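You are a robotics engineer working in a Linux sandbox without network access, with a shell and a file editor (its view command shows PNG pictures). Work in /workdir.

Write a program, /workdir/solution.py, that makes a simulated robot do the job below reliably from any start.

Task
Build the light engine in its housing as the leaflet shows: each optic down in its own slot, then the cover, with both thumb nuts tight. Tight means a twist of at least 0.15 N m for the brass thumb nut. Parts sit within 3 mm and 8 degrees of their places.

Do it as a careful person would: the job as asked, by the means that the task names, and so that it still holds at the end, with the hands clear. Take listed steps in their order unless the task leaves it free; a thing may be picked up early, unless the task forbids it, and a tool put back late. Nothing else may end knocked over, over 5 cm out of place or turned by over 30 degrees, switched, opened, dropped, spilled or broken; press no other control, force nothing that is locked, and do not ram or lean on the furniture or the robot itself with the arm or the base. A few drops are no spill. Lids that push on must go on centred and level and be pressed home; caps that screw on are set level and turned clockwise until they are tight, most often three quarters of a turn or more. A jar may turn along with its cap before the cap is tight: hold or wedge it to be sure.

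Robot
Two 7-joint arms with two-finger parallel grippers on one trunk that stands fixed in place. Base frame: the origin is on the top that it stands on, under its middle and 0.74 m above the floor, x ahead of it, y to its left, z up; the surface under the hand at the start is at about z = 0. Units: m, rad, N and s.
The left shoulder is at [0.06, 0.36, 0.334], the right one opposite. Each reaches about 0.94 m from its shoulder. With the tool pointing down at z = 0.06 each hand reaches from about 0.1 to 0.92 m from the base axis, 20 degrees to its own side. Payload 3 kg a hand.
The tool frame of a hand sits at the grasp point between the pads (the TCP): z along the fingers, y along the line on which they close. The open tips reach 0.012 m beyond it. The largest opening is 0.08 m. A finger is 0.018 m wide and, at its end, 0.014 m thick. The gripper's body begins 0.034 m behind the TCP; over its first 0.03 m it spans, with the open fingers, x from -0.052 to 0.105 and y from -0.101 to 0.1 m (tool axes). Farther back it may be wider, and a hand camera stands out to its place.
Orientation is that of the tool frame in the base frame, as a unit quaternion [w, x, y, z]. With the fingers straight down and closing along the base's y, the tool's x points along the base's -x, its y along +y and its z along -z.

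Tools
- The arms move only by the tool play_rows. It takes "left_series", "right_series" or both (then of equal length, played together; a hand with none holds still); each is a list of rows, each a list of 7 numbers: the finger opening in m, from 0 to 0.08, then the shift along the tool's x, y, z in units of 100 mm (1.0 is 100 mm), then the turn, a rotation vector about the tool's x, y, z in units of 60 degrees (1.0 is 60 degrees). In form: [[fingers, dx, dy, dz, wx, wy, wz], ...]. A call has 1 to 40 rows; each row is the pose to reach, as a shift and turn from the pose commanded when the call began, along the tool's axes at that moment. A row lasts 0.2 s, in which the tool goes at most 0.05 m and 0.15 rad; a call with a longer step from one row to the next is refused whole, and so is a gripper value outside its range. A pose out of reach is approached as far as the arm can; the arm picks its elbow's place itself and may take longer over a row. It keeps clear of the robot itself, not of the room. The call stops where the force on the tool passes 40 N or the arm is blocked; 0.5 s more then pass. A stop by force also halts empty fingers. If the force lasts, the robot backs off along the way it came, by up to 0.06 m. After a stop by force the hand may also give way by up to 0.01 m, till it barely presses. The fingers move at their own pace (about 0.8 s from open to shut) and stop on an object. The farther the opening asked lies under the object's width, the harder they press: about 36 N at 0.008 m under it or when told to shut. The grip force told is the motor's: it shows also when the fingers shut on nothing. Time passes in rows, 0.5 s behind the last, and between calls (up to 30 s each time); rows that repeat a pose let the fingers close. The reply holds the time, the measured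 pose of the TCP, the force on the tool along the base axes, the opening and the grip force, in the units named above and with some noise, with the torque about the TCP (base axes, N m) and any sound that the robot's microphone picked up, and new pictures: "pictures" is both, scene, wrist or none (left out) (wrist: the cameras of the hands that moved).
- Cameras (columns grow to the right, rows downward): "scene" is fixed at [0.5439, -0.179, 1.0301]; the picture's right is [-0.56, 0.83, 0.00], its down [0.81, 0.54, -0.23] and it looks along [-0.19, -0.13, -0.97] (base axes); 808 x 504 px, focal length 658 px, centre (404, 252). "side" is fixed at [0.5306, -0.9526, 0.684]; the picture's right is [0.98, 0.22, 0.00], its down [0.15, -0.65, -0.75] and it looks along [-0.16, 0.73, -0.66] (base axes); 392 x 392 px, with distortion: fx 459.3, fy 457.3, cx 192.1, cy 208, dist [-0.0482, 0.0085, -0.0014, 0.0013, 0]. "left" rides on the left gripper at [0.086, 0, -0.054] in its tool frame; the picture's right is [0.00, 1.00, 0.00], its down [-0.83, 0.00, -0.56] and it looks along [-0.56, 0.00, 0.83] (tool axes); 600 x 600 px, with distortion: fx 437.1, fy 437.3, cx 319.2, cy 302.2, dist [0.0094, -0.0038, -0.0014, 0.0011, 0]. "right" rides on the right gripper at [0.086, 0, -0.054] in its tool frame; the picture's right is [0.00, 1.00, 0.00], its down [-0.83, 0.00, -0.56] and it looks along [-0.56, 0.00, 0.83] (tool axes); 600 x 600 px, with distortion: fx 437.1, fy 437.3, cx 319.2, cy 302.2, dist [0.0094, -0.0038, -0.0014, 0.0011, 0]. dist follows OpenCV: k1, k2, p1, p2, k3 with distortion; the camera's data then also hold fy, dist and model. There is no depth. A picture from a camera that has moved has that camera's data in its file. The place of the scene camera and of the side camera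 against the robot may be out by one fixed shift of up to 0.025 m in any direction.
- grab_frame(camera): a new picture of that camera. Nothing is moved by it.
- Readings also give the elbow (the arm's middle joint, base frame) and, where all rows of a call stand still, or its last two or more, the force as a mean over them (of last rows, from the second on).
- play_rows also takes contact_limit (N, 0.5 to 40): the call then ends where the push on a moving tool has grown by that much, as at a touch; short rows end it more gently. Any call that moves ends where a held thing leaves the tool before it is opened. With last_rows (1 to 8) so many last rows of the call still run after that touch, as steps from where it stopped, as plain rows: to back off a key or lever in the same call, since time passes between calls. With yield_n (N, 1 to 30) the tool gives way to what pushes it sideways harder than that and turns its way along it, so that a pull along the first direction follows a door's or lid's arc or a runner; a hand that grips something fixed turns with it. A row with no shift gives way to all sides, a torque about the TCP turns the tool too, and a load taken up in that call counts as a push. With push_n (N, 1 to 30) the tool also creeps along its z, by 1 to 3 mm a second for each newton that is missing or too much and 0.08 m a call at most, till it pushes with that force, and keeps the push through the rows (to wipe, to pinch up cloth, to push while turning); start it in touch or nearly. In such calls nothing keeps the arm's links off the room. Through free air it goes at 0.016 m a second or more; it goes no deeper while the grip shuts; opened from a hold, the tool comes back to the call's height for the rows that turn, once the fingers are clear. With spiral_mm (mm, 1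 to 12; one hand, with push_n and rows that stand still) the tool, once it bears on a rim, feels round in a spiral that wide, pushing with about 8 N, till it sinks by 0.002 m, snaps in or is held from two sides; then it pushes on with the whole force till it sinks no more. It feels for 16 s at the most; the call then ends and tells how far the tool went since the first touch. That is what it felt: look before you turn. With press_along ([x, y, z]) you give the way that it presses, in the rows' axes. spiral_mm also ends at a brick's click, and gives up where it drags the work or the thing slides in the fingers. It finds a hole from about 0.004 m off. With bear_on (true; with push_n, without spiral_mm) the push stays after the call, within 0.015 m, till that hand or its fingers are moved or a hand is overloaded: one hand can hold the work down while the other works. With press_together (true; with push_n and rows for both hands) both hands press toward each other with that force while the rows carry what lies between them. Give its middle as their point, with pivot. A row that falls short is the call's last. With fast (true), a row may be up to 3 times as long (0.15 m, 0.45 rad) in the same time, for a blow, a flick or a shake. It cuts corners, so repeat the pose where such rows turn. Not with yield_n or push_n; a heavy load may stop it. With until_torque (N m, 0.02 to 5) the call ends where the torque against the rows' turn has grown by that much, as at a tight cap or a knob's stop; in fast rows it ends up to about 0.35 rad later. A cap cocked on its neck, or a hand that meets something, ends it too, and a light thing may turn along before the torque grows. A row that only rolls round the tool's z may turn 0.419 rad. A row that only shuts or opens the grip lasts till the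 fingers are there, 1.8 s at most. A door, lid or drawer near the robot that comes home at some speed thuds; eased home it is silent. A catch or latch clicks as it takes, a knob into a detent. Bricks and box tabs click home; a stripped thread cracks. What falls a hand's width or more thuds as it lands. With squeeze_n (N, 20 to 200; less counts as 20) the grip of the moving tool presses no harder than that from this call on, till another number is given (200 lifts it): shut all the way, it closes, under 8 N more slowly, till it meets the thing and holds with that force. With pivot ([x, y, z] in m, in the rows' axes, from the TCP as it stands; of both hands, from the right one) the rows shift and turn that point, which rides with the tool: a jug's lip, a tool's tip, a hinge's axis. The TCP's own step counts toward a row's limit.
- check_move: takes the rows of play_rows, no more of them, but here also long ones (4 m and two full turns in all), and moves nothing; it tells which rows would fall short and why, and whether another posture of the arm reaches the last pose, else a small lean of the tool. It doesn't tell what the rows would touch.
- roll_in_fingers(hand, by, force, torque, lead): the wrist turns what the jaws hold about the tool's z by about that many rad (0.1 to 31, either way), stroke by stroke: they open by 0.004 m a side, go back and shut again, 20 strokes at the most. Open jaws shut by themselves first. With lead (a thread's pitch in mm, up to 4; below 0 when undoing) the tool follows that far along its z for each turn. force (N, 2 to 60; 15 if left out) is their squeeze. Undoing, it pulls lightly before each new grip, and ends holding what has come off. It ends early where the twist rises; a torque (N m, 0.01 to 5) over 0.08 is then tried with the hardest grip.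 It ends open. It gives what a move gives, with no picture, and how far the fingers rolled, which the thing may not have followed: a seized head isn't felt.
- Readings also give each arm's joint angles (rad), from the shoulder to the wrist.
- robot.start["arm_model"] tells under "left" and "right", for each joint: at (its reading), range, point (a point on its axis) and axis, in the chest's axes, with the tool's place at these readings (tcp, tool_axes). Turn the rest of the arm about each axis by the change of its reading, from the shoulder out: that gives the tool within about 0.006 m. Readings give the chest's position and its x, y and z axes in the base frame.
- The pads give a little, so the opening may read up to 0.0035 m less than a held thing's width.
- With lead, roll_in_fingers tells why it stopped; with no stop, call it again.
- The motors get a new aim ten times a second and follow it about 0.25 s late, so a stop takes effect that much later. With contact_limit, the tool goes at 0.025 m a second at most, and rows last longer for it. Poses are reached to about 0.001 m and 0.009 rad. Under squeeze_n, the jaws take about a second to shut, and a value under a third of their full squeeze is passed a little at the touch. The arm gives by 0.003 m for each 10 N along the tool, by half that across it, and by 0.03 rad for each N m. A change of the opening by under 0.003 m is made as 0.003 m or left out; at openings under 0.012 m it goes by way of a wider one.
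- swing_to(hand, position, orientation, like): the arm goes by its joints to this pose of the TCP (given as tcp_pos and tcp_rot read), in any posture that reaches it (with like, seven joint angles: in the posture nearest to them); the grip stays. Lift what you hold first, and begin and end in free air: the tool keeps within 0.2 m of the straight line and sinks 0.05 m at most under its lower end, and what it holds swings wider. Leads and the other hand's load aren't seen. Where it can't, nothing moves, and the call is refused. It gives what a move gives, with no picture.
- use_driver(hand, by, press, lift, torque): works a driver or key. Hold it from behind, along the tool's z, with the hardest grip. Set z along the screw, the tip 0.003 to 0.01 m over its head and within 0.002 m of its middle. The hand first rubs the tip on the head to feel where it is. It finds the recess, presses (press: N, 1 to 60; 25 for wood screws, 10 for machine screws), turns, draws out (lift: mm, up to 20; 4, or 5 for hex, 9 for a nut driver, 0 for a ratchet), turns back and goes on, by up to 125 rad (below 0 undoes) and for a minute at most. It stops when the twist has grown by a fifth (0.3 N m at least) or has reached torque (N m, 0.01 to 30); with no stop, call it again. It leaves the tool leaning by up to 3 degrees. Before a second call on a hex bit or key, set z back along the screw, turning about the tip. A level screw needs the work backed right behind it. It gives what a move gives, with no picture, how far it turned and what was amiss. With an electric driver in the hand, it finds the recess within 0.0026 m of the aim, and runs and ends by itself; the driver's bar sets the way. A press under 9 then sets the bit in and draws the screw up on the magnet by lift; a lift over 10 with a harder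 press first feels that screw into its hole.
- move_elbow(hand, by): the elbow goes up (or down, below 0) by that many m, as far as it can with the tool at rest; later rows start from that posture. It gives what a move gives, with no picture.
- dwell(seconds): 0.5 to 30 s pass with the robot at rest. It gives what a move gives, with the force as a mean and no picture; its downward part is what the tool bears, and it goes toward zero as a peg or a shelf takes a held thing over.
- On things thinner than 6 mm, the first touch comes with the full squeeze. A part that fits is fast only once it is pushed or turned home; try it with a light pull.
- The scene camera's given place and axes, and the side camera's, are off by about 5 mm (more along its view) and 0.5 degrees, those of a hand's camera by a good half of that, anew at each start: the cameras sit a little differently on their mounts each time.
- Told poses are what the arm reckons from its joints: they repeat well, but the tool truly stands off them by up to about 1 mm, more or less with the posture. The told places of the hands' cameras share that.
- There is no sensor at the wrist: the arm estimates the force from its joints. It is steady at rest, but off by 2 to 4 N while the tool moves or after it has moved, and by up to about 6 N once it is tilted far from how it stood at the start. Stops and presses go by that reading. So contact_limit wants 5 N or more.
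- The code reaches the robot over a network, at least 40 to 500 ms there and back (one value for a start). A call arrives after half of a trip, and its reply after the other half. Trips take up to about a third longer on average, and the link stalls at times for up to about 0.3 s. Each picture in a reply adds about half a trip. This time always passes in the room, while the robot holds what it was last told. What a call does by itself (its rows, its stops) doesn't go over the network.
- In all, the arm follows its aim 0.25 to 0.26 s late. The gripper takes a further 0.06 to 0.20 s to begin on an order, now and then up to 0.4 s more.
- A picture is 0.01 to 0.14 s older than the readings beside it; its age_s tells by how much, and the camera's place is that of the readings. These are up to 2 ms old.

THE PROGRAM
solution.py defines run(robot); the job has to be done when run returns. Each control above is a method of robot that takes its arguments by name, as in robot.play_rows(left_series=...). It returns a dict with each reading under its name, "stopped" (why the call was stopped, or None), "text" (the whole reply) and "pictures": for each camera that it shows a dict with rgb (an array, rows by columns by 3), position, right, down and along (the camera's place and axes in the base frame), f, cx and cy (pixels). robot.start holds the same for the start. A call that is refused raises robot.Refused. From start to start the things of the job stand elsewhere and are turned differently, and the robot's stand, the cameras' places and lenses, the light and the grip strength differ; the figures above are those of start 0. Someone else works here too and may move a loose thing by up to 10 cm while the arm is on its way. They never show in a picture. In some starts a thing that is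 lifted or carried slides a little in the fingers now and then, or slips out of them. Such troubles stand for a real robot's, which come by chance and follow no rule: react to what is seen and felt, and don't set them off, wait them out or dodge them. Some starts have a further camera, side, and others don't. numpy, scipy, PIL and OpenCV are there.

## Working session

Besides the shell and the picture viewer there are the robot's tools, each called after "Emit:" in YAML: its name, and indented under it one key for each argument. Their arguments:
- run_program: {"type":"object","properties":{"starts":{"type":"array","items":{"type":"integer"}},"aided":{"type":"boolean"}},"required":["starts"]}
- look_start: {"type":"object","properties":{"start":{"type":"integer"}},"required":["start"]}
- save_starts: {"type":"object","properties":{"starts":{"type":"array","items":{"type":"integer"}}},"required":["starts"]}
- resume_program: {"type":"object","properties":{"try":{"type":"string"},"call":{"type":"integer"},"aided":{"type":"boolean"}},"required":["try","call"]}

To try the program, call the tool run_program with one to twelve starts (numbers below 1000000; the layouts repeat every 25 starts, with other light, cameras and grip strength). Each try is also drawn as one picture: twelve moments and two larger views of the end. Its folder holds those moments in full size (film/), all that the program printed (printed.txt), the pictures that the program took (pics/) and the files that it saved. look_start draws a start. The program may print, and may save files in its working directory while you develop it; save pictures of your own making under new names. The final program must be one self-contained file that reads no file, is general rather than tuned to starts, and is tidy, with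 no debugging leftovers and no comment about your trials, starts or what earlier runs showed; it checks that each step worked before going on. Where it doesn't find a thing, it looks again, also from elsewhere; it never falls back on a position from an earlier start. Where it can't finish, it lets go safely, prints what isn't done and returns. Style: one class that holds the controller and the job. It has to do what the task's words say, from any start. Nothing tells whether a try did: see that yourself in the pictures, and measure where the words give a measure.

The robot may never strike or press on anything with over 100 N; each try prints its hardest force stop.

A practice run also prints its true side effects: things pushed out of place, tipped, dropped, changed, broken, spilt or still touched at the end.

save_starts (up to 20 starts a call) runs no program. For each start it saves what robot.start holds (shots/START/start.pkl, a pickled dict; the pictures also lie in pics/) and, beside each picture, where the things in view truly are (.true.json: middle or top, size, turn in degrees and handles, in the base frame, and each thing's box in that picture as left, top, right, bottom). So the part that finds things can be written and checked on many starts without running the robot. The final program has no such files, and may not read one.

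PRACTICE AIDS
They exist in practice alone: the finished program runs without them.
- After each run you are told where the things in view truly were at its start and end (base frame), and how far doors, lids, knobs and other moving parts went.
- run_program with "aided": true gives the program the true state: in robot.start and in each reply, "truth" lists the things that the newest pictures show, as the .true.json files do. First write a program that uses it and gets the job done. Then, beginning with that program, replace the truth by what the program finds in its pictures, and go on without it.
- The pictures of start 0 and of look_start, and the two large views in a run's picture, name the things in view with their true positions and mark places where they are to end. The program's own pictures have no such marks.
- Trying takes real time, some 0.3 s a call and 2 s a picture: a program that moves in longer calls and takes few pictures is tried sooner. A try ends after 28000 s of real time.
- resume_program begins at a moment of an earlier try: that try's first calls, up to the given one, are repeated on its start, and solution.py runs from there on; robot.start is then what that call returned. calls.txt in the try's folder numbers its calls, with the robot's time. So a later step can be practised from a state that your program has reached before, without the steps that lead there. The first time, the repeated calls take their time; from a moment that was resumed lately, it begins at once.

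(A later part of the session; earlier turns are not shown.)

```bash
cd /workdir && cat src/e_ctrl.py src/f_job.py
```

```text
# ---------------------------------------------------------------- controller and job

TOUCH, SQUEEZE, TORQUE = 9.0, 40.0, .27


def without(items, ignored):
    return [item for item in items if all(item is not other for other in ignored)]


class LightEngineBuilder:
    """Keeps a map of the bench, drives the arms through it and does the leaflet's steps."""

    def __init__(self, robot):
        self.robot = robot
        self.arms = [self.new_arm(side) for side in ("left", "right")]
        self.main = self.active = None
        self.housing = self.new_thing("housing", HOUSING)
        self.rack = self.new_thing("rack", RACK)
        self.leaflet = self.new_thing("leaflet", LEAFLET)
        self.parts = [self.new_thing(name, KINDS[name].shape, holder) for name, holder in HOLDERS]
        self.parts += [self.new_thing(name, KINDS[name].shape)
                       for name in ("cover", "objective", "prism", "nut", "nut")]
        self.things = [self.housing, self.leaflet, self.rack, *self.parts]
        self.note(robot.start)

    def new_arm(self, side):
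        model = self.robot.start["arm_model"][side]
        x, y, _ = np.subtract(model["tcp"], model["point"][0])
        return Record(side=side, plain=model["at"], bearing=np.degrees(np.arctan2(y, x)),
                      gap=80.0, load=None, held=None, width=0.0, error=np.eye(4), table=None, calibrated=False,
                      shoulder=1000 * np.add(self.robot.start["chest position"], model["point"][0]),
                      twist=np.degrees(np.mean(model["range"][6])) * np.sign(model["axis"][6][2]))

    @staticmethod
    def new_thing(name, form, holder=None):
        """pose is None while the thing is not found; place is set once it is built in."""
        return Record(name=name, form=form, holder=holder, pose=None, place=None)

    # -------- the map

    def clutter(self, *ignored):
        things = without(self.things, [*ignored, *(arm.load for arm in self.arms)])
        return joined(boxes_of(thing.form, thing.pose) for thing in things if thing.pose is not None)

    def body(self, *ignored):
        return joined([boxes_of(MAST, np.eye(4)),
                       *(boxes_of(ARM_BASE, shift(*arm.shoulder[:2])) for arm in self.arms),
                       *(arm_boxes(arm, arm.pose, 80, arm.elbow) for arm in without(self.arms, ignored))])

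    def bounds(self):
        return joined([] if self.housing.pose is None else [boxes_of(OUT_OF_BOUNDS, self.housing.pose)])

    def room(self, arm, *ignored):
        """Gives a function that tells the least gap around the arm and its load at a pose."""
        things, body = joined([self.clutter(*ignored), self.bounds()]), self.body(arm, *ignored)

        def gap_at(pose, gap, load=None, held=None):
            frames, halves = boxes_of(hand_shape(gap), pose)
            loads = [boxes_of(load.form, shift(z=-sag) @ pose @ held) for sag in (0, SLIDE) if load]
            hand = joined([(frames, halves), *loads])
            return min(clearance(joined([hand, link_boxes(arm, pose)]), things, 15),
                       clearance(hand, body, 18) - 3, lowest(frames[FINGER_BOXES:], halves[FINGER_BOXES:]))

        return gap_at

    # -------- moving

    def note(self, reply):
        for arm in self.arms:
            w, *xyz = reply[f"{arm.side}_tcp_rot"]
            arm.pose = shift(*1000 * np.array(reply[f"{arm.side}_tcp_pos"]))
            arm.pose[:3, :3] = Rotation.from_quat([*xyz, w]).as_matrix()
            arm.opening = 1000 * reply[f"{arm.side}_finger_gap"]
            arm.elbow = 1000 * np.array(reply[f"{arm.side}_elbow"])
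            arm.joints = reply[f"{arm.side}_joint angles"]
            arm.force = np.array(reply[f"{arm.side}_wrist_force"])  #DEV
        return reply

    @staticmethod
    def series(arm, poses):
        rows, spin = [], np.zeros(3)
        for pose in poses:
            step = step_of(inv(arm.pose) @ pose)
            spin = min(step[3:], step[3:] - 360 * unit(step[3:]), key=lambda same: norm(same - spin))
            rows.append(np.r_[arm.gap / 1000, step[:3] / 100, spin / 60].tolist())
        return {f"{arm.side}_series": rows}

    def play(self, arm, poses, **options):
        """Runs through the poses and comes to rest; tells whether nothing stopped the arm."""
        for first in range(0, len(poses), 30):
            some = poses[first:first + 30]
            rows = between(arm.pose, some[0]) + some[1:] + some[-1:]
            stopped = len(rows) > 40 or self.note(self.robot.play_rows(**self.series(arm, rows), **options))["stopped"]
            if arm.load and (arm.opening < arm.width - 3.5 or "left the tool" in str(stopped)):
                raise RuntimeError(f"the {arm.load.name} slipped out of the fingers")
            if stopped:
                return False
        return True

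    def glide(self, arm, goal, pace=20.0, **options):
        return self.play(arm, between(arm.pose, goal, pace), **options)

    def set_gap(self, arm, gap, **options):
        arm.gap = float(np.clip(gap, 0, 80))
        self.play(arm, [arm.pose] * 2, **options)

    def in_reach(self, arm, *legs):
        """Asks the robot whether it can follow these lists of poses."""
        every = sum(map(len, legs)) // (38 - len(legs)) + 1
        poses = [pose for leg in legs for pose in leg[::-every][::-1]]
        try:
            return "fall short" not in self.robot.check_move(**self.series(arm, poses))["text"]
        except self.robot.Refused:
            return False

    def way_to(self, arm, goal):
        gap_at = self.room(arm)
        return route(arm, arm.pose, goal, lambda pose: gap_at(pose, round(arm.opening), arm.load, arm.held))

    def travel(self, arm, goal):
        way = self.way_to(arm, goal)
        return bool(way) and self.in_reach(arm, way) and self.play(arm, way) and distance(arm.pose, goal) < 8

    def unwind(self, arm):
        """Brings an arm whose elbow has wandered round back to its plain posture."""
        if abs(arm.joints[2]) < 1 and norm(arm.elbow - posture(arm, arm.pose).elbow) < 130:
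            return
        log("unwind", arm.joints, arm.elbow - posture(arm, arm.pose).elbow)  #DEV
        with suppress(self.robot.Refused):
            self.note(self.robot.move_elbow(hand=arm.side, by=.1))
        rest = from_polar(arm, (arm.bearing, 420, 380, -arm.twist, 0, 0))
        if self.travel(arm, rest):
            with suppress(self.robot.Refused):
                self.note(self.robot.swing_to(
                    hand=arm.side, position=(rest[:3, 3] / 1000).tolist(), like=arm.plain,
                    orientation=np.roll(Rotation.from_matrix(rest[:3, :3]).as_quat(), 1).tolist()))
        log("unwound", arm.joints, inv(rest) @ arm.pose)  #DEV

    def park(self, arm):
        """Takes an arm up and as far to its own side as the bounds allow."""
        gap_at = self.room(arm)
        for bearing, radius in product(np.sign(arm.shoulder[1]) * np.arange(60, -90, -10), (460, 330)):
            goal = from_polar(arm, (bearing, radius, 560, -arm.twist, 0, 0))
            if gap_at(goal, 80) >= 15 and (distance(arm.pose, goal) < 8 or self.travel(arm, goal)):
                return

    def take_over(self, arm):
        if self.active is not arm:
            self.active = arm
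            self.park(self.other(arm))

    def other(self, arm):
        return self.arms[arm is self.arms[0]]

    # -------- seeing

    def view_of(self, picture, arm=None):
        told = shift(*1000 * np.array(picture["position"]))
        axes = np.transpose([picture["right"], picture["down"], picture["along"]])
        told[:3, :3] = Rotation.from_matrix(axes).as_matrix()
        view = Record(image=np.asarray(picture["rgb"], np.float32), told=told, frame=told,
                      fx=picture["f"], fy=picture.get("fy", picture["f"]), cx=picture["cx"], cy=picture["cy"],
                      dist=picture.get("dist", [0] * 5), robot=self.body(arm))
        view.mask = np.zeros(view.image.shape[:2], np.float32)
        if arm:
            frames, halves = boxes_of(hand_shape(round(arm.opening)), arm.pose)
            view.robot = joined([view.robot, (frames[:FINGER_BOXES], halves[:FINGER_BOXES])])
            view.frame = told @ arm.error
        view.table = table_colour(view, joined([view.robot, self.clutter(), self.bounds()]))
        if arm:
            arm.table = view.table = view.table if arm.table is None else arm.table
        return view

    def look(self, arm):
        return self.view_of(self.robot.grab_frame(camera=arm.side)["pictures"][arm.side], arm)

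    def look_at(self, arm, target, range_, tilt=CAMERA_TILT, twist=None):
        """Takes a picture of a point, from as near the wished tilt and twist as is free."""
        twist = polar(arm, arm.pose)[3] if twist is None else twist
        gap_at, choices = self.room(arm), []
        for heading, lean in product(range(0, 360, 30), (0, -17, 17, -34)):
            pose = camera_pose(target, heading, tilt + lean, range_)
            safe = self.leaflet.pose is not None or pose[2, 3] > 290
            if safe and strain(arm, pose) < .5 and gap_at(pose, 80) >= 15:
                choices.append((abs(polar(arm, pose)[3] - twist) + 4 * abs(lean) + 100 * strain(arm, pose), pose))
        for _, pose in sorted(choices, key=lambda choice: choice[0])[:5]:
            self.take_over(arm)
            if self.travel(arm, pose):
                return self.look(arm)
        return None

    def seek(self, view, thing, centre, radius):
        """Seeks a thing that stands on the bench; if the picture shows it, the map is updated."""
        form, covered, best = self.form_of(thing), self.clutter(thing, *self.riders(thing)), 0
        slack = (4, 4, 0, 0, 0, 3 if form.period else 0)
        guesses = detect(view, form, centre, radius, joined([covered, view.robot, self.bounds()]))
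        for (likeness, pose), flip in product(guesses, (0, 180) if thing.name == "objective" else (0,)):
            if likeness > .4:
                found = fit([view], form, pose @ turn("z", flip), slack, covered)
                log("seek", thing.name, likeness, found.support, found.count, ps(found.pose))  #DEV
                if found.support > .55 and found.support + likeness > max(best, 1.3):
                    best = found.support + likeness
                    self.put(thing, found.pose)
        return best > 0

    def riders(self, thing):
        return [part for part in self.parts if thing is self.rack and part.holder is not None]

    def form_of(self, thing):
        loads = [piece for part in self.riders(thing) for piece in plate_solids(part.name, part.holder)]
        return shape(thing.form.solids + loads) if loads else thing.form

    def put(self, thing, pose):
        thing.pose = pose
        for part in self.riders(thing):
            part.pose = None if pose is None else pose @ part.holder

    def missing(self):
        return [thing for thing in self.things if thing.pose is None and thing.holder is None]

    def search(self, near):
        """Looks over the bench, beginning near a point, until nothing is missing."""
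        spots = carry(self.housing.pose, [(x, y, 0) for x in (-600, -340, -80, 180) for y in (-110, 190)])
        for spot in sorted(spots, key=lambda spot: norm(spot - near)):
            if not self.missing():
                return
            view = self.look_at(self.main, spot, 470) or self.look_at(self.other(self.main), spot, 470)
            for thing in self.missing() if view else ():
                self.seek(view, thing, spot, 300)

    def find_housing(self):
        for arm in self.arms:
            self.travel(arm, from_polar(arm, (polar(arm, arm.pose)[0], 330, 560, -arm.twist, 0, 0)))
        middle = np.array([350.0, 0, 0])
        for camera in ("scene", "side"):
            if camera in self.robot.start["pictures"]:
                view = self.view_of(self.robot.grab_frame(camera=camera)["pictures"][camera])
                if self.seek(view, self.housing, middle, 600):
                    break
        else:
            if not any(self.seek(self.look(arm), self.housing, middle, 600) for arm in self.arms):
                raise RuntimeError("the housing is not to be seen")
        self.main = min(self.arms, key=lambda arm: norm(arm.shoulder - self.housing.pose[:3, 3]))
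        middle = carry(self.housing.pose, HOUSING.middle)
        for twist in (None, -60, 60):
            view = self.look_at(self.main, middle, 470, twist=twist)
            if view and self.seek(view, self.housing, middle, 120):
                return
        raise RuntimeError("the housing does not show from nearby")

    def find_leaflet(self):
        views = []
        for twist in (0, -60, 60):
            for x in (-170, 130):
                views += filter(None, [self.look_at(self.main, carry(self.housing.pose, (x, 170, 0)), 470, 17, twist)])
            if views:
                found = fit(views, LEAFLET, detect_leaflet(views, self.housing.pose), (5, 5, 3, 0, 0, 1.5), self.clutter())
                log("leaflet", len(views), found.support, found.count, inv(self.housing.pose) @ found.pose)  #DEV
                if found.support > .4:
                    self.leaflet.pose = found.pose
                    return
        raise RuntimeError("the leaflet is not to be seen")

    def calibrate(self, arm):
        """Finds how the hand's camera sits on its mount, from views all round the housing."""
        doubt = np.array([3, 3, 4, .3, .3, .3, 30, 30, 1, .1, .1, 3])
        start, errors, matches = self.housing.pose, np.zeros(12), []

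        def misses(guess):
            mount, pose = nudge(guess[:6]), start @ nudge(guess[6:])
            return np.concatenate([guess / doubt] + [
                .5 * np.sum((project(m.view, carry(pose, m.points), m.view.told @ mount) - m.pixels) * m.normals, 1)
                for m in matches])

        for twist, tilt, range_ in ((-110, 10, 300), (-110, 0, 180), (-45, 34, 200), (0, 0, 180),
                                    (45, 34, 280), (110, 0, 180), (110, 30, 220)):
            view = self.look_at(arm, carry(start, (-20, 40, FLOOR)), range_, tilt, twist)
            if not view:
                continue
            slack = (1, 1, 1, .3, .3, .3) if len(matches) > 3 else (3, 3, 3, .3, .3, .7)
            found = fit([view], HOUSING, start @ nudge(errors[6:]), slack, self.clutter(self.housing))
            if found.support > .6:
                matches += found.matches
                errors = least_squares(misses, errors).x
                arm.error = nudge(errors[:6])
            log("cal", found.support, found.count, errors, 2 * np.std(misses(errors)))  #DEV
        if len(matches) < 3:
            raise RuntimeError("the housing does not show clearly from close by")
        self.housing.pose, arm.calibrated = start @ nudge(errors[6:]), True


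    # -------- planning

    def options(self, part, pose, goals, final):
        """The grips that fit both where a part lies and at one of the goals."""
        for arm in self.arms:
            gap_at, twist = self.room(arm, part, *self.arms), polar(arm, arm.pose)[3]
            bother = 10 * (arm is not self.active) + 30 * (not arm.calibrated)
            for grip in grips_of(part, pose, final):
                take = pose @ grip.pose
                cost = bother + grip.cost + effort(arm, take, grip.width + 6, gap_at)
                if cost == np.inf:
                    continue
                start = polar(arm, take)[3:]
                costs = [cost + .01 * abs(start[0] - twist) + effort(arm, goal @ grip.pose, grip.width + 6, gap_at)
                         + .03 * norm(polar(arm, goal @ grip.pose)[3:] - start) for goal in goals]
                for index in np.argsort(costs)[:2]:
                    if costs[index] < np.inf:
                        yield Record(cost=costs[index], arm=arm, part=part, grip=grip, goal=goals[index], final=final)

    def plan(self, part, goals, final):
        """The easiest option that has free ways to the part and on to its goal."""
        options = self.options(part, part.pose, goals, final) if goals else []
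        for plan in sorted(options, key=lambda option: option.cost)[:16]:
            arm, grip = plan.arm, plan.grip
            self.take_over(arm)
            gap_at = self.room(arm, part)
            take, put = part.pose @ grip.pose, plan.goal @ grip.pose
            ready, clear = take @ shift(z=-STAND_OFF), put @ shift(z=-STAND_OFF)
            lifted, hover = shift(z=LIFT) @ take, shift(z=LIFT) @ put
            legs = [self.way_to(arm, ready), between(ready, take), between(take, lifted),
                    route(arm, lifted, hover, lambda pose: gap_at(pose, grip.width, part, inv(grip.pose))),
                    between(hover, put), between(put, clear)]
            log("option", arm.side, part.name, plan.cost, ps(grip.pose), "".join(str(int(bool(leg))) for leg in legs), polar(arm, take).round().astype(int).tolist(), polar(arm, put).round().astype(int).tolist())  #DEV
            if all(legs) and self.in_reach(arm, *legs):
                plan.way = legs[0]
                plan.spare = 24 if min(gap_at(take, grip.width + wider) for wider in (6, 24)) > 6 else 6
                return plan
        return None

    def free_spots(self, part, rest):
        """Places on the bench, handy for an arm, each with the part's poses that fit there."""
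        others = joined([self.clutter(part), self.body(*self.arms), self.bounds()])
        spots = carry(self.housing.pose, list(product(range(-420, 301, 30), range(-180, 241, 30), [0])))
        ranked = []
        for x, y, _ in spots:
            awkward = min(abs(norm((x, y) - arm.shoulder[:2]) - 480) for arm in self.arms)
            free = clearance((shift(x, y, 30)[None], np.full((1, 3), 5)), others, 70)
            ranked.append((.1 * norm((x, y) - self.housing.pose[:2, 3]) + .2 * awkward - free, x, y))
        chosen = [part.pose[:2, 3]]
        for _, *spot in sorted(ranked):
            if all(norm(np.subtract(spot, other)) > 70 for other in chosen) and len(chosen) < 8:
                poses = [level(*spot, 0, yaw) @ rest for yaw in range(0, 360, 30)]
                poses = [pose for pose in poses if clearance(boxes_of(part.form, pose), others) > 15]
                if poses:
                    chosen.append(spot)
                    yield poses

    def plan_step(self, part, place):
        """Plans to build a part in, or else a move on the bench that leads up to that."""
        goals = likes_of(part, self.housing.pose @ place)

        def plans():
            yield self.plan(part, goals, True)
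            loose = [other for other in without(self.parts, [part])
                     if other.place is None and other.holder is None and other.pose is not None]
            if not any(self.options(part, goals[0], goals, True)):
                yield from clearing(loose, goals[0])
            for poses in self.free_spots(part, np.eye(4)):
                yield self.plan(part, [pose for pose in poses if any(self.options(part, pose, goals, True))], False)
            yield from clearing(loose, part.pose)

        def clearing(loose, spot):
            for other in sorted(loose, key=lambda other: distance(other.pose, spot)):
                if clearance(boxes_of(other.form, other.pose), boxes_of(part.form, spot), 100) < 100:
                    yield from (self.plan(other, poses, False) for poses in self.free_spots(other, np.eye(4)))

        for plan in filter(None, plans()):
            return plan
        raise RuntimeError(f"no hand can get at the {part.name}")

    # -------- handling

    def locate(self, view, part):
        """Measures a part's pose in a picture from close by; tells whether it is still there."""
        slack = (3, 3, 0, 0, 0, 3 if part.form.period else 0)
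        if part.holder is not None:
            slack = (.4, .4, 0, 0, 0, .7)
            found = fit([view], self.form_of(self.rack), self.rack.pose, (2, 2, 1, 0, 0, 1),
                        self.clutter(self.rack, *self.riders(self.rack)))
            log("rack", found.support, found.count, found.pose)  #DEV
            self.put(self.rack, found.pose if found.support > .6 else None)
        if part.pose is not None:
            found = fit([view], part.form, part.pose, slack, self.clutter(part))
            log("locate", part.name, found.support, found.count, found.pose, inv(part.pose) @ found.pose)  #DEV
            part.pose = found.pose if found.support > .5 else None
        return part.pose is not None

    def approach(self, plan, part):
        """Goes to the part and makes sure that it is where the plan has it."""
        arm, expected = plan.arm, part.pose
        arm.gap = 80.0
        if not self.play(arm, plan.way):
            raise RuntimeError(f"the arm was stopped on its way to the {part.name}")
        if not self.locate(self.look(arm), part) or distance(part.pose, expected) > 6:
            raise RuntimeError(f"the {part.name} is not where it was")

    def take(self, plan, part):
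        arm, tool = plan.arm, part.pose @ plan.grip.pose
        self.set_gap(arm, plan.grip.width + plan.spare)
        self.glide(arm, tool @ shift(z=-26))
        if self.glide(arm, tool, 3, contact_limit=TOUCH):
            self.set_gap(arm, 0, squeeze_n=SQUEEZE)
        log("gripped", arm.opening, arm.force, inv(tool) @ arm.pose)  #DEV
        if abs(arm.opening - plan.grip.width) > 2.5:
            self.let_go(arm, plan.grip.width + plan.spare)
            raise RuntimeError(f"the fingers did not close on the {part.name}")
        off = step_of(inv(arm.pose) @ tool) * (1, 0, 1, 0, 1, 0)
        arm.load, arm.held, arm.width = part, nudge(off) @ inv(plan.grip.pose), arm.opening
        part.holder = None
        self.glide(arm, shift(z=LIFT) @ arm.pose, 6)

    @staticmethod
    def holds(arm):
        return arm.load is not None and arm.opening > arm.width - 3.5

    def let_go(self, arm, gap):
        self.set_gap(arm, gap)
        arm.load = arm.held = None
        self.glide(arm, arm.pose @ shift(z=-STAND_OFF), 12)

    def lower(self, arm, goal, rim):
        """Lets the load down on its goal until it touches; gives the height that is left."""
        tool = goal @ inv(arm.held)
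        poses = between(arm.pose, shift(z=arm.pose[2, 3] - tool[2, 3]) @ tool, 2)
        for height, pace in ((rim + 2, 2.5), (rim - 3, 1.2), (2, 2.5), (-1, 1.1)):
            if -1 <= height < poses[-1][2, 3] - tool[2, 3]:
                poses += between(poses[-1], shift(z=height) @ tool, pace)
        self.play(arm, poses, contact_limit=TOUCH)
        log("lowered", arm.pose[2, 3] - tool[2, 3], inv(tool) @ arm.pose, arm.force)  #DEV
        return arm.pose[2, 3] - tool[2, 3]

    def wiggle(self, arm, radius):
        """Presses the load down lightly while moving it in small circles."""
        rock = radius * 21 / max(21, arm.load.form.points[:, 0].max())
        centre = shift(*arm.pose[:3, 3])
        poses = [centre @ level(radius * np.cos(1.05 * row), radius * np.sin(1.05 * row), 0, rock * np.sin(.6 * row))
                 @ inv(centre) @ arm.pose for row in range(12)]
        self.play(arm, poses + [arm.pose], push_n=6, press_along=(-arm.pose[2, :3]).tolist())

    def feel_rim(self, arm, goal, depth):
        """Sets the load on the rim beside its place; that tells how far it has slid in the fingers."""
        self.glide(arm, shift(z=LIFT) @ goal @ inv(arm.held), 6)
        height = self.lower(arm, goal @ shift(y=3.2), depth)
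        self.glide(arm, shift(z=5) @ arm.pose, 6)
        return height

    def sight_place(self, arm, goal):
        """Corrects a goal in the housing by how the housing shows from just above it."""
        covered = joined([self.clutter(self.housing), boxes_of(arm.load.form, arm.pose @ arm.held)])
        found = fit([self.look(arm)], HOUSING, self.housing.pose, (.8, .8, .5, 0, 0, .15), covered)
        log("housing", found.support, found.count, inv(goal) @ found.pose @ inv(self.housing.pose) @ goal)  #DEV
        return found.pose @ inv(self.housing.pose) @ goal if found.support > .6 else goal

    def insert(self, arm, goal):
        """Lowers the load into its place, feeling round where it meets the rim."""
        name, depth = arm.load.name, KINDS[arm.load.name].depth
        rim = height = self.lower(arm, goal, depth)
        for radius in (1, 1.2, 0, 1, 1.7, 2.4, None):
            if height < min(2.5, depth / 2) or rim - height > max(depth - 4.5, depth / 2):
                return
            if radius is None:
                raise RuntimeError(f"the {name} does not go into its place")
            if radius:
                self.wiggle(arm, radius)
            else:
                rim = self.feel_rim(arm, goal, depth)
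            height = self.lower(arm, goal, depth)

    def tighten(self, arm, seat):
        """Runs a nut down its stud until, twice in a row, the twist has risen to the torque."""
        nut, height, stops = arm.load, THREAD_HEIGHT, 0
        nut.pose, arm.load, arm.held = seat, None, None
        for turns in (.5, *[4.9] * 7):
            reply = self.note(self.robot.roll_in_fingers(
                hand=arm.side, by=2 * np.pi * turns, lead=THREAD_PITCH, torque=TORQUE))
            arm.gap = arm.opening
            found = fit([self.look(arm)], nut.form, seat @ shift(z=height), (1, 1, 2, 0, 0, 0), joined([]))
            height = found.pose[2, 3] - seat[2, 3]
            log("nut", found.support, found.count, inv(seat) @ found.pose, inv(seat) @ arm.pose)  #DEV
            if found.support < .5:
                raise RuntimeError("the nut is not on its stud")
            stops = stops + 1 if "rose to the torque" in str(reply["stopped"]) and height < 3.5 else 0
            if stops == 2:
                return
            centred = level(*seat[:2, 3], found.pose[2, 3] + NUT_PINCH, yaw_of(arm.pose @ DOWN)) @ DOWN
            self.glide(arm, centred, 3, contact_limit=TOUCH)
        raise RuntimeError("the nut does not get tight")

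    def check_seat(self, arm, part):
        """Looks whether a part that was let go sits in its place."""
        found = fit([self.look(arm)], part.form, part.pose, (1, 1, 1, 1, 1, 1), self.clutter(part))
        log("DONE", part.name, found.support, found.count, inv(part.pose) @ found.pose)  #DEV

    def move(self, part, place):
        """Builds a part in, or brings it a step nearer to that."""
        self.unwind(self.active)
        plan = self.plan_step(part, place)
        arm, part = plan.arm, plan.part
        if plan.final and not arm.calibrated:
            self.calibrate(arm)
            return
        self.approach(plan, part)
        self.take(plan, part)
        if not self.travel(arm, shift(z=LIFT) @ plan.goal @ plan.grip.pose):
            raise RuntimeError(f"the arm was stopped while it carried the {part.name}")
        if not plan.final:
            self.lower(arm, plan.goal, 0)
        elif part.name == "nut":
            seat = self.sight_place(arm, plan.goal)
            self.insert(arm, seat @ shift(z=THREAD_HEIGHT))
            self.tighten(arm, seat)
        else:
            self.insert(arm, self.sight_place(arm, plan.goal))
        part.pose = plan.goal
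        self.let_go(arm, max(arm.gap, plan.grip.width + 6))
        if plan.final:
            self.check_seat(arm, part)
            part.place = place

    def recover(self, arm):
        if arm.load:
            snap(self)  #DEV
            spot = arm.pose[:3, 3] * (1, 1, 0)  #DEV
            log("LOST", arm.load.name, arm.opening, arm.pose, inv(self.housing.pose) @ arm.pose)  #DEV
            arm.load.pose = None  #DEV
            self.let_go(arm, 80)  #DEV
            for twist, tilt, range_ in ((0, 34, 330), (-100, 10, 220), (0, 10, 220), (100, 10, 220)):  #DEV
                view = self.look_at(arm, spot, range_, tilt, twist)  #DEV
                if view: fit([view], HOUSING, self.housing.pose, (.5, .5, .4, 0, 0, .15), self.clutter(self.housing))  #DEV
            snap(self); raise KeyError("lost")  #DEV

    def do_step(self, name, place):
        part = next(part for part in self.parts if part.name == name and part.place is None)
        trouble = RuntimeError(f"the {name} was moved too often")
        for _ in range(6):
            try:
                if part.pose is None:
                    self.search(self.active.pose[:3, 3])
                if part.pose is None:
                    raise KeyError(f"the {name} is not to be found")
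                self.move(part, place)
            except RuntimeError as setback:
                log("SETBACK", setback)  #DEV
                trouble = setback
                self.recover(self.active)
            if part.place is not None:
                return
        raise trouble

    def survey(self):
        self.find_housing()
        self.find_leaflet()
        self.calibrate(self.main)
        self.search(carry(self.housing.pose, (-60, 190, 0)))
        for t in self.things:  #DEV
            if t.holder is None: log("MAP", t.name, t.pose)  #DEV

    def build(self):
        self.survey()
        for name, place in STEPS:
            log("STEP", name); snap(self)  #DEV
            self.do_step(name, place)
        snap(self)  #DEV


def run(robot):
    LightEngineBuilder(robot).build()
```

```bash
cd /workdir && cat dev/hunt.py dev/t11.py dev/t11.sh dev/t12.py dev/drops.py dev/hooks.py dev/x5.py build.py dev/dry.py dev/dry2.sh dev/rec.py dev/lg.sh
```

```text
def masked(view, boxes):
    """A view in which the pixels that show the boxes are disregarded."""
    mask = np.zeros(view.image.shape[:2], np.float32)
    for frame, half in zip(*boxes):
        corners = carry(frame, CORNERS * (half + 1))
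        if carry(inv(view.frame), corners)[:, 2].min() > 10:
            cv2.fillConvexPoly(mask, cv2.convexHull(project(view, corners).astype(np.int32)), 1)
    return Record(**{**vars(view), "mask": mask})


def edge_maps(view, blur):
    """For each of eight directions, how near each pixel lies to an edge across that direction."""
    down, right = np.gradient(np.sqrt(cv2.GaussianBlur(view.image, (0, 0), 1) / view.table + .1), axis=(0, 1))
    straight, skew = (cv2.GaussianBlur(term.sum(axis=2), (0, 0), 1.5)
                      for term in (right ** 2 - down ** 2, 2 * right * down))
    strength, direction = np.hypot(straight, skew) * (1 - view.mask), np.arctan2(skew, straight) / 2
    maps = []
    for way in np.arange(8) * np.pi / 8:
        edges = strength / (strength + 6e-5) * np.exp(-(np.sin(direction - way) / .3) ** 2)
        near = cv2.GaussianBlur(cv2.dilate(edges, np.ones((int(blur) | 1,) * 2, np.uint8)), (0, 0), .6 * blur)
        maps.append((near - .7 * cv2.blur(near, (int(12 * blur),) * 2)) * (1 - view.mask))
    return np.pad(np.float32(maps)[:, 1:-1, 1:-1], ((0, 0), (1, 1), (1, 1)))


def rests_on(form, pose, covered, leeway):
    """Tells whether a shape could lie so: it touches the table or a box and cuts into neither."""
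    frames, halves = boxes_of(form, pose)
    height = carry(pose, form.points)[:, 2].min()
    large = [array[covered[1].max(axis=1) > 8] for array in covered]
    return (min(height, clearance((frames, form.cores), large) + 1) > -leeway
            and min(height, clearance((frames, halves), covered)) < leeway)


def rough_poses(views, form, centre, covered):
    """Poses, turned any way, in which a shape's outline lies near edges in all the pictures."""
    poses = np.tile(np.eye(4), (2000, 1, 1))
    poses[:, :3, :3] = Rotation.random(len(poses), 0).as_matrix()
    poses[:, :3, 3] = -poses[:, :3, :3] @ form.middle
    poses[:, 2, 3] = -(poses[:, 2, :3] @ form.points.T).min(axis=1)
    tiles = carry(shift(*centre[:2]), list(product((-80, 0, 80), (-80, 0, 80), [10])))
    grid = np.array(list(product(range(-38, 40, 4), range(-38, 40, 4), (-9, -1, 7, 15))))
    merits = np.zeros((len(tiles), len(poses), len(grid)), np.float32)
    for view in views:
        maps = edge_maps(view, 2.5 * view.fx / norm(view.frame[:3, 3] - centre))
        stride, strokes = (1, maps.shape[2]), []
        for pose in poses:
            samples = outline_samples(view, form, shift(*centre[:2]) @ pose, joined([]))
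            some = np.arange(20) * len(samples.points) // 20
            strokes.append(carry(pose, [samples.points[some], (samples.points + samples.tangents)[some]]))
        for tile, merit in zip(tiles, merits):
            starts, ends = np.moveaxis(project(view, tile + strokes), 1, 0)
            x, y = np.moveaxis(ends - starts, -1, 0)
            ways = np.round(np.arctan2(x, -y) * 8 / np.pi).astype(int) % 8
            offsets = np.round(starts - project(view, tile)).astype(int) @ stride + ways * maps[0].size
            anchors = np.round(project(view, tile + grid)).astype(int)
            seen, anchors = inside(view, anchors, 20), anchors @ stride
            for row, offset in zip(merit, offsets):
                row += maps.take(offset[:, None] + anchors, mode="clip").mean(axis=0) * seen
    best, spots = merits.max(axis=2), []
    for tile, index in zip(*np.unravel_index(np.argsort(-best, axis=None)[:3000], best.shape)):
        spot = tiles[tile] + grid[merits[tile, index].argmax()]
        if len(spots) < 30 and sum(norm((spot - other)[:2]) < 12 for other in spots) < 4:
            if rests_on(form, shift(*spot) @ poses[index], covered, 7):
                spots.append(spot)
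                yield shift(*spot) @ poses[index]


def settle(views, form, guesses, covered):
    """The best fit from any of the guesses, also tried in the quarter turns that look alike."""
    def best(poses, slack, earlier=()):
        fits = [*earlier, *(fit(views, form, pose, slack, covered) for pose in poses)]
        return sorted((found for found in fits if rests_on(form, found.pose, covered, 2.5)),
                      key=lambda found: -found.proof)

    size = np.ptp(form.points, axis=0)
    turns = [nudge([*form.middle, *quarter.as_rotvec(degrees=True)]) @ shift(*-form.middle)
             for quarter in Rotation.create_group("O") if np.abs(np.abs(quarter.apply(size)) - size).max() < 11]
    dice, slack = np.random.default_rng(0), np.array([2, 2, 2.5, 6, 6, 5])
    fits = best(guesses, 1.3 * slack)
    fits = best([found.pose for found in fits[:6]], slack)
    for _ in range(3):
        jolts = [shift(*form.middle) @ nudge(dice.normal(0, 1.3 * slack)) @ shift(*-form.middle) for _ in range(8)]
        fits = best([found.pose @ jolt for found in fits[:2] for jolt in jolts], slack, fits)
        fits = best([found.pose @ other for found in fits[:1] for other in turns], slack, fits)
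    return best([found.pose for found in fits[:6]], .5 * slack)


import sys,os; os.environ['OMP_NUM_THREADS']='1'; sys.path.insert(0,'/workdir/dev')
from drops import *
cv2.setNumThreads(1)
if 'settle' not in globals(): exec(open('/workdir/dev/hunt.py').read())
D=drops(); NEG=os.environ.get('NEG')
def scene(i):
    e=D[i]; S=pickle.loads(pickle.load(open(e.dir+'/snap.pkl','rb'))[e.call]); vs=views(e)[:3]
    rid=[p for p in S['parts'] if p.holder is not None]
    r=fit(vs,shape(RACK.solids+[s for p in rid for s in plate_solids(p.name,p.holder)]),S['rack'].pose,(2,2,.5,0,0,1),NONE)
    rack=r.pose if r.support>.6 and r.count>200 else S['rack'].pose
    parts=[boxes_of(KINDS[p.name].shape,rack@p.holder if p.holder is not None else p.pose) for p in S['parts'] if p.pose is not None or p.holder is not None]
    parts+=[boxes_of(KINDS[o.name].shape,pickle.load(open(f'/tmp/h/good{j}.pkl','rb'))) for j,o in enumerate(D[:i+bool(NEG)]) if o.run==e.run and j not in (9,39) and os.path.exists(f'/tmp/h/good{j}.pkl')]
    return vs,parts,joined([boxes_of(HOUSING,S['housing'].pose),boxes_of(RACK,rack),boxes_of(LEAFLET,S['leaflet'].pose),*parts]),S,rack
if __name__=='__main__':
  for i in eval(sys.argv[1]):
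    e=D[i]
    if e.name=='cover' or e.true and norm((e.at-e.last[:3,3])[:2])>110: continue
    vs,parts,cov,S,_=scene(i); f=KINDS[e.name].shape
    vs=[masked(v,joined([v.robot,boxes_of(LEAFLET,S['leaflet'].pose),*[b for b in parts if b[1].max()<100]])) for v in vs]
    r=settle(vs,f,rough_poses(vs,f,e.last[:3,3]*(1,1,0)+(0,0,15),cov),cov)
    if not r: print(i,e.name,'NONE'); continue
    b=r[0]; err=norm(carry(b.pose,f.middle)-e.at) if e.true else -1; pickle.dump(b.pose,open(f'/tmp/h/{i}.pkl','wb'))
    if NEG: print(i,e.name[:4],'%.2f/%.0f'%(b.share,b.proof)); continue
    if err<4: pickle.dump(b.pose,open(f'/tmp/h/good{i}.pkl','wb'))
    alt=[x for x in r if (abs(x.pose[:3,2]@b.pose[:3,2]) if e.name in PLATES and 'panel' not in e.name else x.pose[:3,2]@b.pose[:3,2])<.7]
    print(i,e.name[:4],'e%.1f t%.0f/%s %.2f/%.2f'%(err,slant(b.pose),e.true and e.true['tilt'],b.share,b.support),'%.0f/%.0f'%(b.proof,alt[0].proof if alt else 0),flush=True)
cd /workdir; (python3 dev/t11.py "range(0,22)" > /tmp/a.txt 2>&1 & python3 dev/t11.py "range(22,41)" > /tmp/b.txt 2>&1; wait); sort -n /tmp/a.txt /tmp/b.txt
import sys,os; sys.path.insert(0,'/workdir/dev')
from drops import *
D=drops(); ims=[]
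for i in eval(sys.argv[1]):
    e=D[i]; f=KINDS[e.name].shape; T=pickle.load(open(f'/tmp/h/{i}.pkl','rb'))
    for v in views(e)[:3]: ims.append(cut(v,carry(T,f.middle),260,1.5*np.ptp(f.points,axis=0).max()+5,[(f,T,e.covered)],str(i)))
mont(ims,6,'/workdir/view/m1.png')
import sys; sys.path.insert(0,'/workdir/dev')
from rec import *
TN={'mirror':'fold mirror','converter':'polarising converter','prism':'cross prism','objective':'flanged objective'}
def tname(n): return TN.get(n,n.replace(' panel',' picture panel').replace(' splitter',' colour splitter'))
def drops(*runs):
    out=[]
    for r in runs or ('020.2','020.3','020.4','020.5'):
        d=rundir(r); prev=[]
        for e in pickle.load(open(d+'/drops.pkl','rb')):
            e.dir=d; e.run=r; out.append(e); e.true=None
            c=[t for t in e.truth if t['name']==tname(e.name)]
            big=e.covered[0][np.sort(e.covered[1],axis=1)[:,1]>13][:,:3,3]
            c=[t for t in c if min(norm(np.vstack([big,*prev])-1000*np.array(t['centre']),axis=1))>3.5]
            if c: e.true=min(c,key=lambda t:norm(1000*np.array(t['centre'])-e.last[:3,3])); e.at=1000*np.array(e.true['centre']); prev.append(e.at)
    return out
def cut(v,at,size=200,mm=100,items=(),text=''):
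    c=project(v,at); z=norm(v.frame[:3,3]-at)/437*size/mm
    M=np.array([[z,0,size/2-z*c[0]],[0,z,size/2-z*c[1]]]); im=cv2.warpAffine((255*(v.image[...,::-1]/255)**.8).astype(np.uint8),M,(size,size),flags=cv2.INTER_CUBIC)
    for f,T,cov in items:
        for p in outline_samples(v,f,T,joined([cov,v.robot])).pixels: cv2.circle(im,tuple(np.round((M[:,:2]@p+M[:,2])*4).astype(int).tolist()),3,(0,255,0),-1,8,2)
    im=im[::-1,::-1].copy(); cv2.putText(im,text,(2,12),0,.42,(0,255,255),1); return im
if __name__=='__main__':
    ims=[]
    for i,e in enumerate(drops()):
        vs=views(e); at=e.at if e.true else e.last[:3,3]*(1,1,0)
        ok=[v for v in vs if inside(v,project(v,at),40)] or vs[-1:]
        ims.append(cut(ok[0] if e.true else vs[-1],at,190,100 if e.true else 420,text=f"{i} {e.name[:9]} "+(f"t{e.true['tilt']} d{norm((at-e.last[:3,3])[:2]):.0f} h{e.last[2,3]:.0f}" if e.true else '')))
    mont(ims,9,'/workdir/view/m1.png')


# ---- development hooks
import pickle as _pk, time as _tm, traceback as _tb
_REC = []; _N = Record(calls=0, pic=0, t=0.0, t0=_tm.process_time(), truth=None)
_LOG = open("log.txt", "w")
def _f(a):
    if isinstance(a, (float, np.floating)): return "%.2f" % a
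    if isinstance(a, np.ndarray): return ps(a) if a.shape == (4, 4) else "[" + " ".join("%.2f" % x for x in a.ravel()) + "]"
    return str(a)
def log(*a):
    _LOG.write("%d %s\n" % (_N.calls, " ".join(map(_f, a)))); _LOG.flush()
def ps(T):
    e = Rotation.from_matrix(T[:3, :3]).as_euler('xyz', degrees=True); return '[%.2f %.2f %.2f | %.2f %.2f %.2f]' % (*T[:3, 3], *e)
def _slim(v):
    return Record(**{k: x for k, x in vars(v).items() if k not in ("image", "mask")})
_fit0, _detect0, _view0 = fit, detect, LightEngineBuilder.view_of
def _name(form):
    for n, k in KINDS.items():
        if k.shape is form: return n
    return "housing" if form is HOUSING else "leaflet" if form is LEAFLET else "rack"
def fit(views, form, pose, slack, covered, axes=np.eye(4)):
    r = _fit0(views, form, pose, slack, covered, axes)
    _REC.append(Record(op="fit", call=views[-1].call, name=_name(form), views=[_slim(v) for v in views], form=form if _name(form) == "rack" else None, pose=pose, slack=slack, covered=tuple(c.astype(np.float32) for c in covered), axes=axes, out=r.pose, support=r.support, count=r.count))
    return r
def detect(view, form, centre, radius, covered, *a):
    r = _detect0(view, form, centre, radius, covered, *a)
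    _REC.append(Record(op="detect", call=view.call, name=_name(form), views=[_slim(view)], form=form if _name(form) == "rack" else None, centre=centre, radius=radius, covered=tuple(c.astype(np.float32) for c in covered), args=a, out=r))
    return r
def _view(self, picture, arm=None):
    v = _view0(self, picture, arm); v.call = _N.calls; v.sum = int(v.image.astype(np.int64).sum()); v.tool = arm.pose if arm else None
    return v
LightEngineBuilder.view_of = _view
class _Spy:
    def __init__(s, r): s.r = r; s.start = r.start; s.Refused = r.Refused
    def __getattr__(s, n):
        def call(**k):
            _N.calls += 1
            try: r = getattr(s.r, n)(**k)
            except s.r.Refused as e:
                log("REFUSED", n, str(e)[:200]); raise
            if r.get("stopped"): log("STOP", "touch" if "as much as was asked" in r["stopped"] else r["stopped"])
            if n == "check_move" and "short" in r["text"]: log("short", r["text"][r["text"].find("("):][:120])
            if n == "roll_in_fingers": log("roll", r["fingers rolled"], r["strokes"], r.get("sound", ""))
            elif n != "check_move" and n != "grab_frame":
                x = {a: b for a, b in r.items() if a not in s.start and "mean" not in a and "so far" not in a and "allow" not in a and "stopped in" not in a}
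                if x: log("extra", x)
            _N.t = r.get("time", _N.t); _N.truth = r.get("truth") or _N.truth
            return r
        return call
_SNAP = {}
def snap(b):
    forms = [t.form for t in b.things]
    for t in b.things: t.form = None
    _SNAP[_N.calls] = _pk.dumps({k: v for k, v in vars(b).items() if k != "robot"})
    for t, f in zip(b.things, forms): t.form = f
def restore(b, blob):
    import zlib, base64
    vars(b).update(_pk.loads(zlib.decompress(base64.b85decode(blob))))
    for t in b.things: t.form = KINDS[t.name].shape if t.name in KINDS else {"housing": HOUSING, "rack": RACK, "leaflet": LEAFLET}[t.name]
    b.note(b.robot.dwell(seconds=.5))
def run(robot):
    b = LightEngineBuilder(_Spy(robot))
    try: DEV_MAIN(b) if "DEV_MAIN" in globals() else b.build()
    except Exception: log("CRASH", _tb.format_exc()); print(_tb.format_exc().splitlines()[-1])
    log("END sim", _N.t, "cpu", _tm.process_time() - _N.t0)
    _pk.dump(_SNAP, open("snap.pkl", "wb"))
    _pk.dump(_REC, open("rec.pkl", "wb"))
def DEV_MAIN(b):
    b.survey(); seed=int(abs(b.rack.pose[0,3])*1000); dice=np.random.default_rng(seed); mode=seed%3; log("MODE",mode); DROPS=[]
    for k,(name,place) in enumerate(STEPS):
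      part=next(p for p in b.parts if p.name==name and p.place is None)
      try:
        loose=part.holder is None
        if (mode<2 and k%2==mode and not loose) or (mode==2 and k in (1,2,4,5,8,10,12,13)):
            b.move(part,place); continue
        b.unwind(b.active)
        if part.pose is None: b.search(b.active.pose[:3,3])
        plan=b.plan_step(part,place); arm=plan.arm
        if plan.part is not part: continue
        b.approach(plan,part); b.take(plan,part)
        if mode==2: b.travel(arm,shift(z=LIFT)@plan.goal@plan.grip.pose)
        b.glide(arm,shift(*dice.normal(0,2,2),dice.uniform(10,55))@arm.pose)
        last=arm.pose@arm.held; arm.load=None; b.set_gap(arm,plan.grip.width+20); part.pose=None; b.let_go(arm,80); spot=last[:3,3]*(1,1,0)+(0,0,15); vs=[]
        for twist,tilt,range_ in ((-100,10,230),(0,10,230),(100,10,230),(None,34,470)):
            v=b.look_at(arm,spot,range_,tilt,twist)
            if v: vs.append(v); v.sum=int(v.image.astype(np.int64).sum())
        DROPS.append(Record(name=name,last=last,views=[_slim(v) for v in vs],covered=b.clutter(part),truth=_N.truth,call=_N.calls)); snap(b)
        log("DROP",name,len(vs))
        _pk.dump(DROPS,open("drops.pkl","wb"))
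      except RuntimeError as e:
        log("SETBACK",e)
        if b.active.load: b.active.load=None; b.let_go(b.active,50)
      finally:
        part.place=place
import sys,glob,re
mode=sys.argv[1] if len(sys.argv)>1 else 'dev'
s=''.join(open(f).read() for f in sorted(glob.glob('/workdir/src/[a-z]_*.py')))
if mode=='final': s=''.join(l for l in s.splitlines(True) if '#DEV' not in l)
else:
    s+=open('/workdir/dev/hooks.py').read()
    for f in sys.argv[2:]: s+=open(f).read()
compile(s,'solution.py','exec'); open('/workdir/solution.py','w').write(s); print(len(s.splitlines()),'lines')
# kinematic dry run of the planner on the saved layouts
import sys,glob,pickle,time,os
os.environ['OMP_NUM_THREADS']='1'
L=[]
def log(*a): L.append(a)
def snap(b): pass
exec(''.join(l for f in sorted(glob.glob('/workdir/src/[a-z]_*.py')) for l in open(f)))
np.set_printoptions(precision=1,suppress=True,linewidth=170)
def ps(T):
    e=Rotation.from_matrix(T[:3,:3]).as_euler('xyz',degrees=True); return '[%.0f %.0f %.0f | %.0f %.0f %.0f]'%(*T[:3,3],*e)
class Dry(LightEngineBuilder):
    rows=0
    def play(s,arm,poses,**k):
        arm.pose=poses[-1]; arm.elbow=posture(arm,arm.pose).elbow; arm.opening=arm.gap or s.w; s.rows+=len(poses)+4; return True
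    def in_reach(s,*a): return True
    def look(s,arm): return None
    def locate(s,v,p): return True
    def take(s,plan,part): s.w=plan.grip.width; s.plans.append((part.name,plan,L[-1])); return super().take(plan,part)
    def sight_place(s,arm,g): return g
    def insert(s,arm,g): s.lower(arm,g,0)
    def tighten(s,*a): return True
    def check_seat(s,*a): return True
    def unwind(s,a): pass
    def calibrate(s,a): a.calibrated=True
LAY=pickle.load(open('/workdir/dev/layouts.pkl','rb'))
def make(n):
    b=Dry(Record(start=pickle.load(open(f'/workdir/shots/{n}/start.pkl','rb')),Refused=KeyError)); b.plans=[]
    for t,p in zip(b.things,LAY[n]): t.pose=p if p is not None else LAY[n][0]@shift(-400,100)
    b.main=min(b.arms,key=lambda arm:norm(arm.shoulder-b.housing.pose[:3,3]))
    for arm in b.arms: b.play(arm,[from_polar(arm,(polar(arm,arm.pose)[0],330,560,-arm.twist,0,0))])
    b.take_over(b.main); b.main.calibrated=True; return b
if __name__=='__main__':
    sel=[STEPS[int(i)] for i in sys.argv[2].split(',')] if len(sys.argv)>2 else STEPS
    for n in eval(sys.argv[1]):
        b=make(n); t=time.time(); out=[]
        for step in STEPS:
            name,place=step; part=next(p for p in b.parts if p.name==name and p.place is None); k=len(b.plans)
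            if any(step is x for x in sel):
                try:
                    for _ in range(4):
                        if part.place is None: b.move(part,place)
                    if part.place is None: raise RuntimeError('loop')
                except RuntimeError as e: out.append('FAIL:'+name)
            if part.place is None: part.place=place; part.holder=None; part.pose=b.housing.pose@place; b.active.load=None
            for nm,pl,lg in b.plans[k:]:
                if not pl.final or lg[3]>45 or pl.arm is not b.main: out.append('%s%s%s:%.0f'%(nm[:5],'' if pl.final else '>','' if pl.arm is b.main else '*',lg[3]))
        print(n,'%.0fs'%(time.time()-t),*out,flush=True)
#!/bin/bash
cd /workdir; export OMP_NUM_THREADS=1 OPENBLAS_NUM_THREADS=1
timeout 560 python3 dev/dry.py "list($1)[0::2]" $2 > /tmp/a.txt 2>&1 &  timeout 560 python3 dev/dry.py "list($1)[1::2]" $2 > /tmp/b.txt 2>&1; wait; sort -n /tmp/a.txt /tmp/b.txt
import sys; sys.path.insert(0,'/workdir/dev')
from off import *
from mont import rundir
_idx={}
def image_of(d,v):
    if d not in _idx: _idx[d]=[(f,np.array(json.load(open(f))['position'])*1e3) for f in sorted(glob.glob(d+'/pics/*.json'),key=lambda f:int(f.split('/')[-1].split('_')[0]))]
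    c=[f for f,p in _idx[d] if norm(p-v.told[:3,3])<.01 and '/000_' not in f]
    if len(c)>1 and hasattr(v,'sum'): c=[f for f in c if int(cv2.imread(f[:-5]+'.png').sum())==v.sum] or c
    return cv2.imread(c[0][:-5]+'.png')[...,::-1].astype(np.float32)
def load(r):
    d=rundir(r); R=pickle.load(open(d+'/rec.pkl','rb'))
    for e in R: e.dir=d
    return R
def views(e):
    vs=[Record(**vars(v),image=image_of(e.dir,v)) for v in e.views]
    for v in vs: v.mask=np.zeros(v.image.shape[:2],np.float32)
    return vs
def form(e): return KINDS[e.name].shape if e.name in KINDS else {'housing':HOUSING,'leaflet':LEAFLET}.get(e.name,e.form)
def crop(e,pose=None,size=400,f=None):
    v=views(e)[-1]; f=f or form(e); pose=e.out if pose is None else pose
    px=project(v,carry(pose,f.points)).clip(0,v.image.shape[1::-1]); c=(px.min(0)+px.max(0))/2; h=max(np.ptp(px,axis=0).max()*.65,30); z=size/2/h
    M=np.array([[z,0,size/2-z*c[0]],[0,z,size/2-z*c[1]]]); im=cv2.warpAffine((255*(v.image[...,::-1]/255)**.8).clip(0,255).astype(np.uint8),M,(size,size),flags=cv2.INTER_CUBIC)
    for p in outline_samples(v,f,pose,joined([e.covered,v.robot])).pixels: cv2.circle(im,tuple(np.round((M[:,:2]@p+M[:,2])*4).astype(int).tolist()),3,(0,255,0),-1,8,2)
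    im=im[::-1,::-1].copy(); cv2.putText(im,f"{e.dir.split('/')[-1]}:{e.call} {e.name} {getattr(e,'support',0):.2f}",(3,14),0,.5,(0,255,255),1); return im
if __name__=='__main__':
    # rec.py run cols size call[:name] ...
    R=load(sys.argv[1]); ims=[]
    for a in sys.argv[4:]:
        c,_,n=a.partition(':'); es=[e for e in R if e.op=='fit' and e.call==int(c) and (n in e.name if n else e.name not in('housing','rack'))]
        ims.append(crop(es[-1],size=int(sys.argv[3])))
    mont(ims,int(sys.argv[2]),'/workdir/view/m1.png')
#!/bin/bash
# lg.sh run.start regex [from] [to]
d=$(python3 -c "import sys; sys.path.insert(0,'/workdir/dev'); from mont import rundir; print(rundir('$1'))")
grep -E "^[0-9]+ ($2)" $d/log.txt | awk -v a=${3:-0} -v b=${4:-99999} '$1>=a && $1<=b' | sed -E 's/-?\b0\.00\b/0/g' | cut -c1-${W:-170}
```

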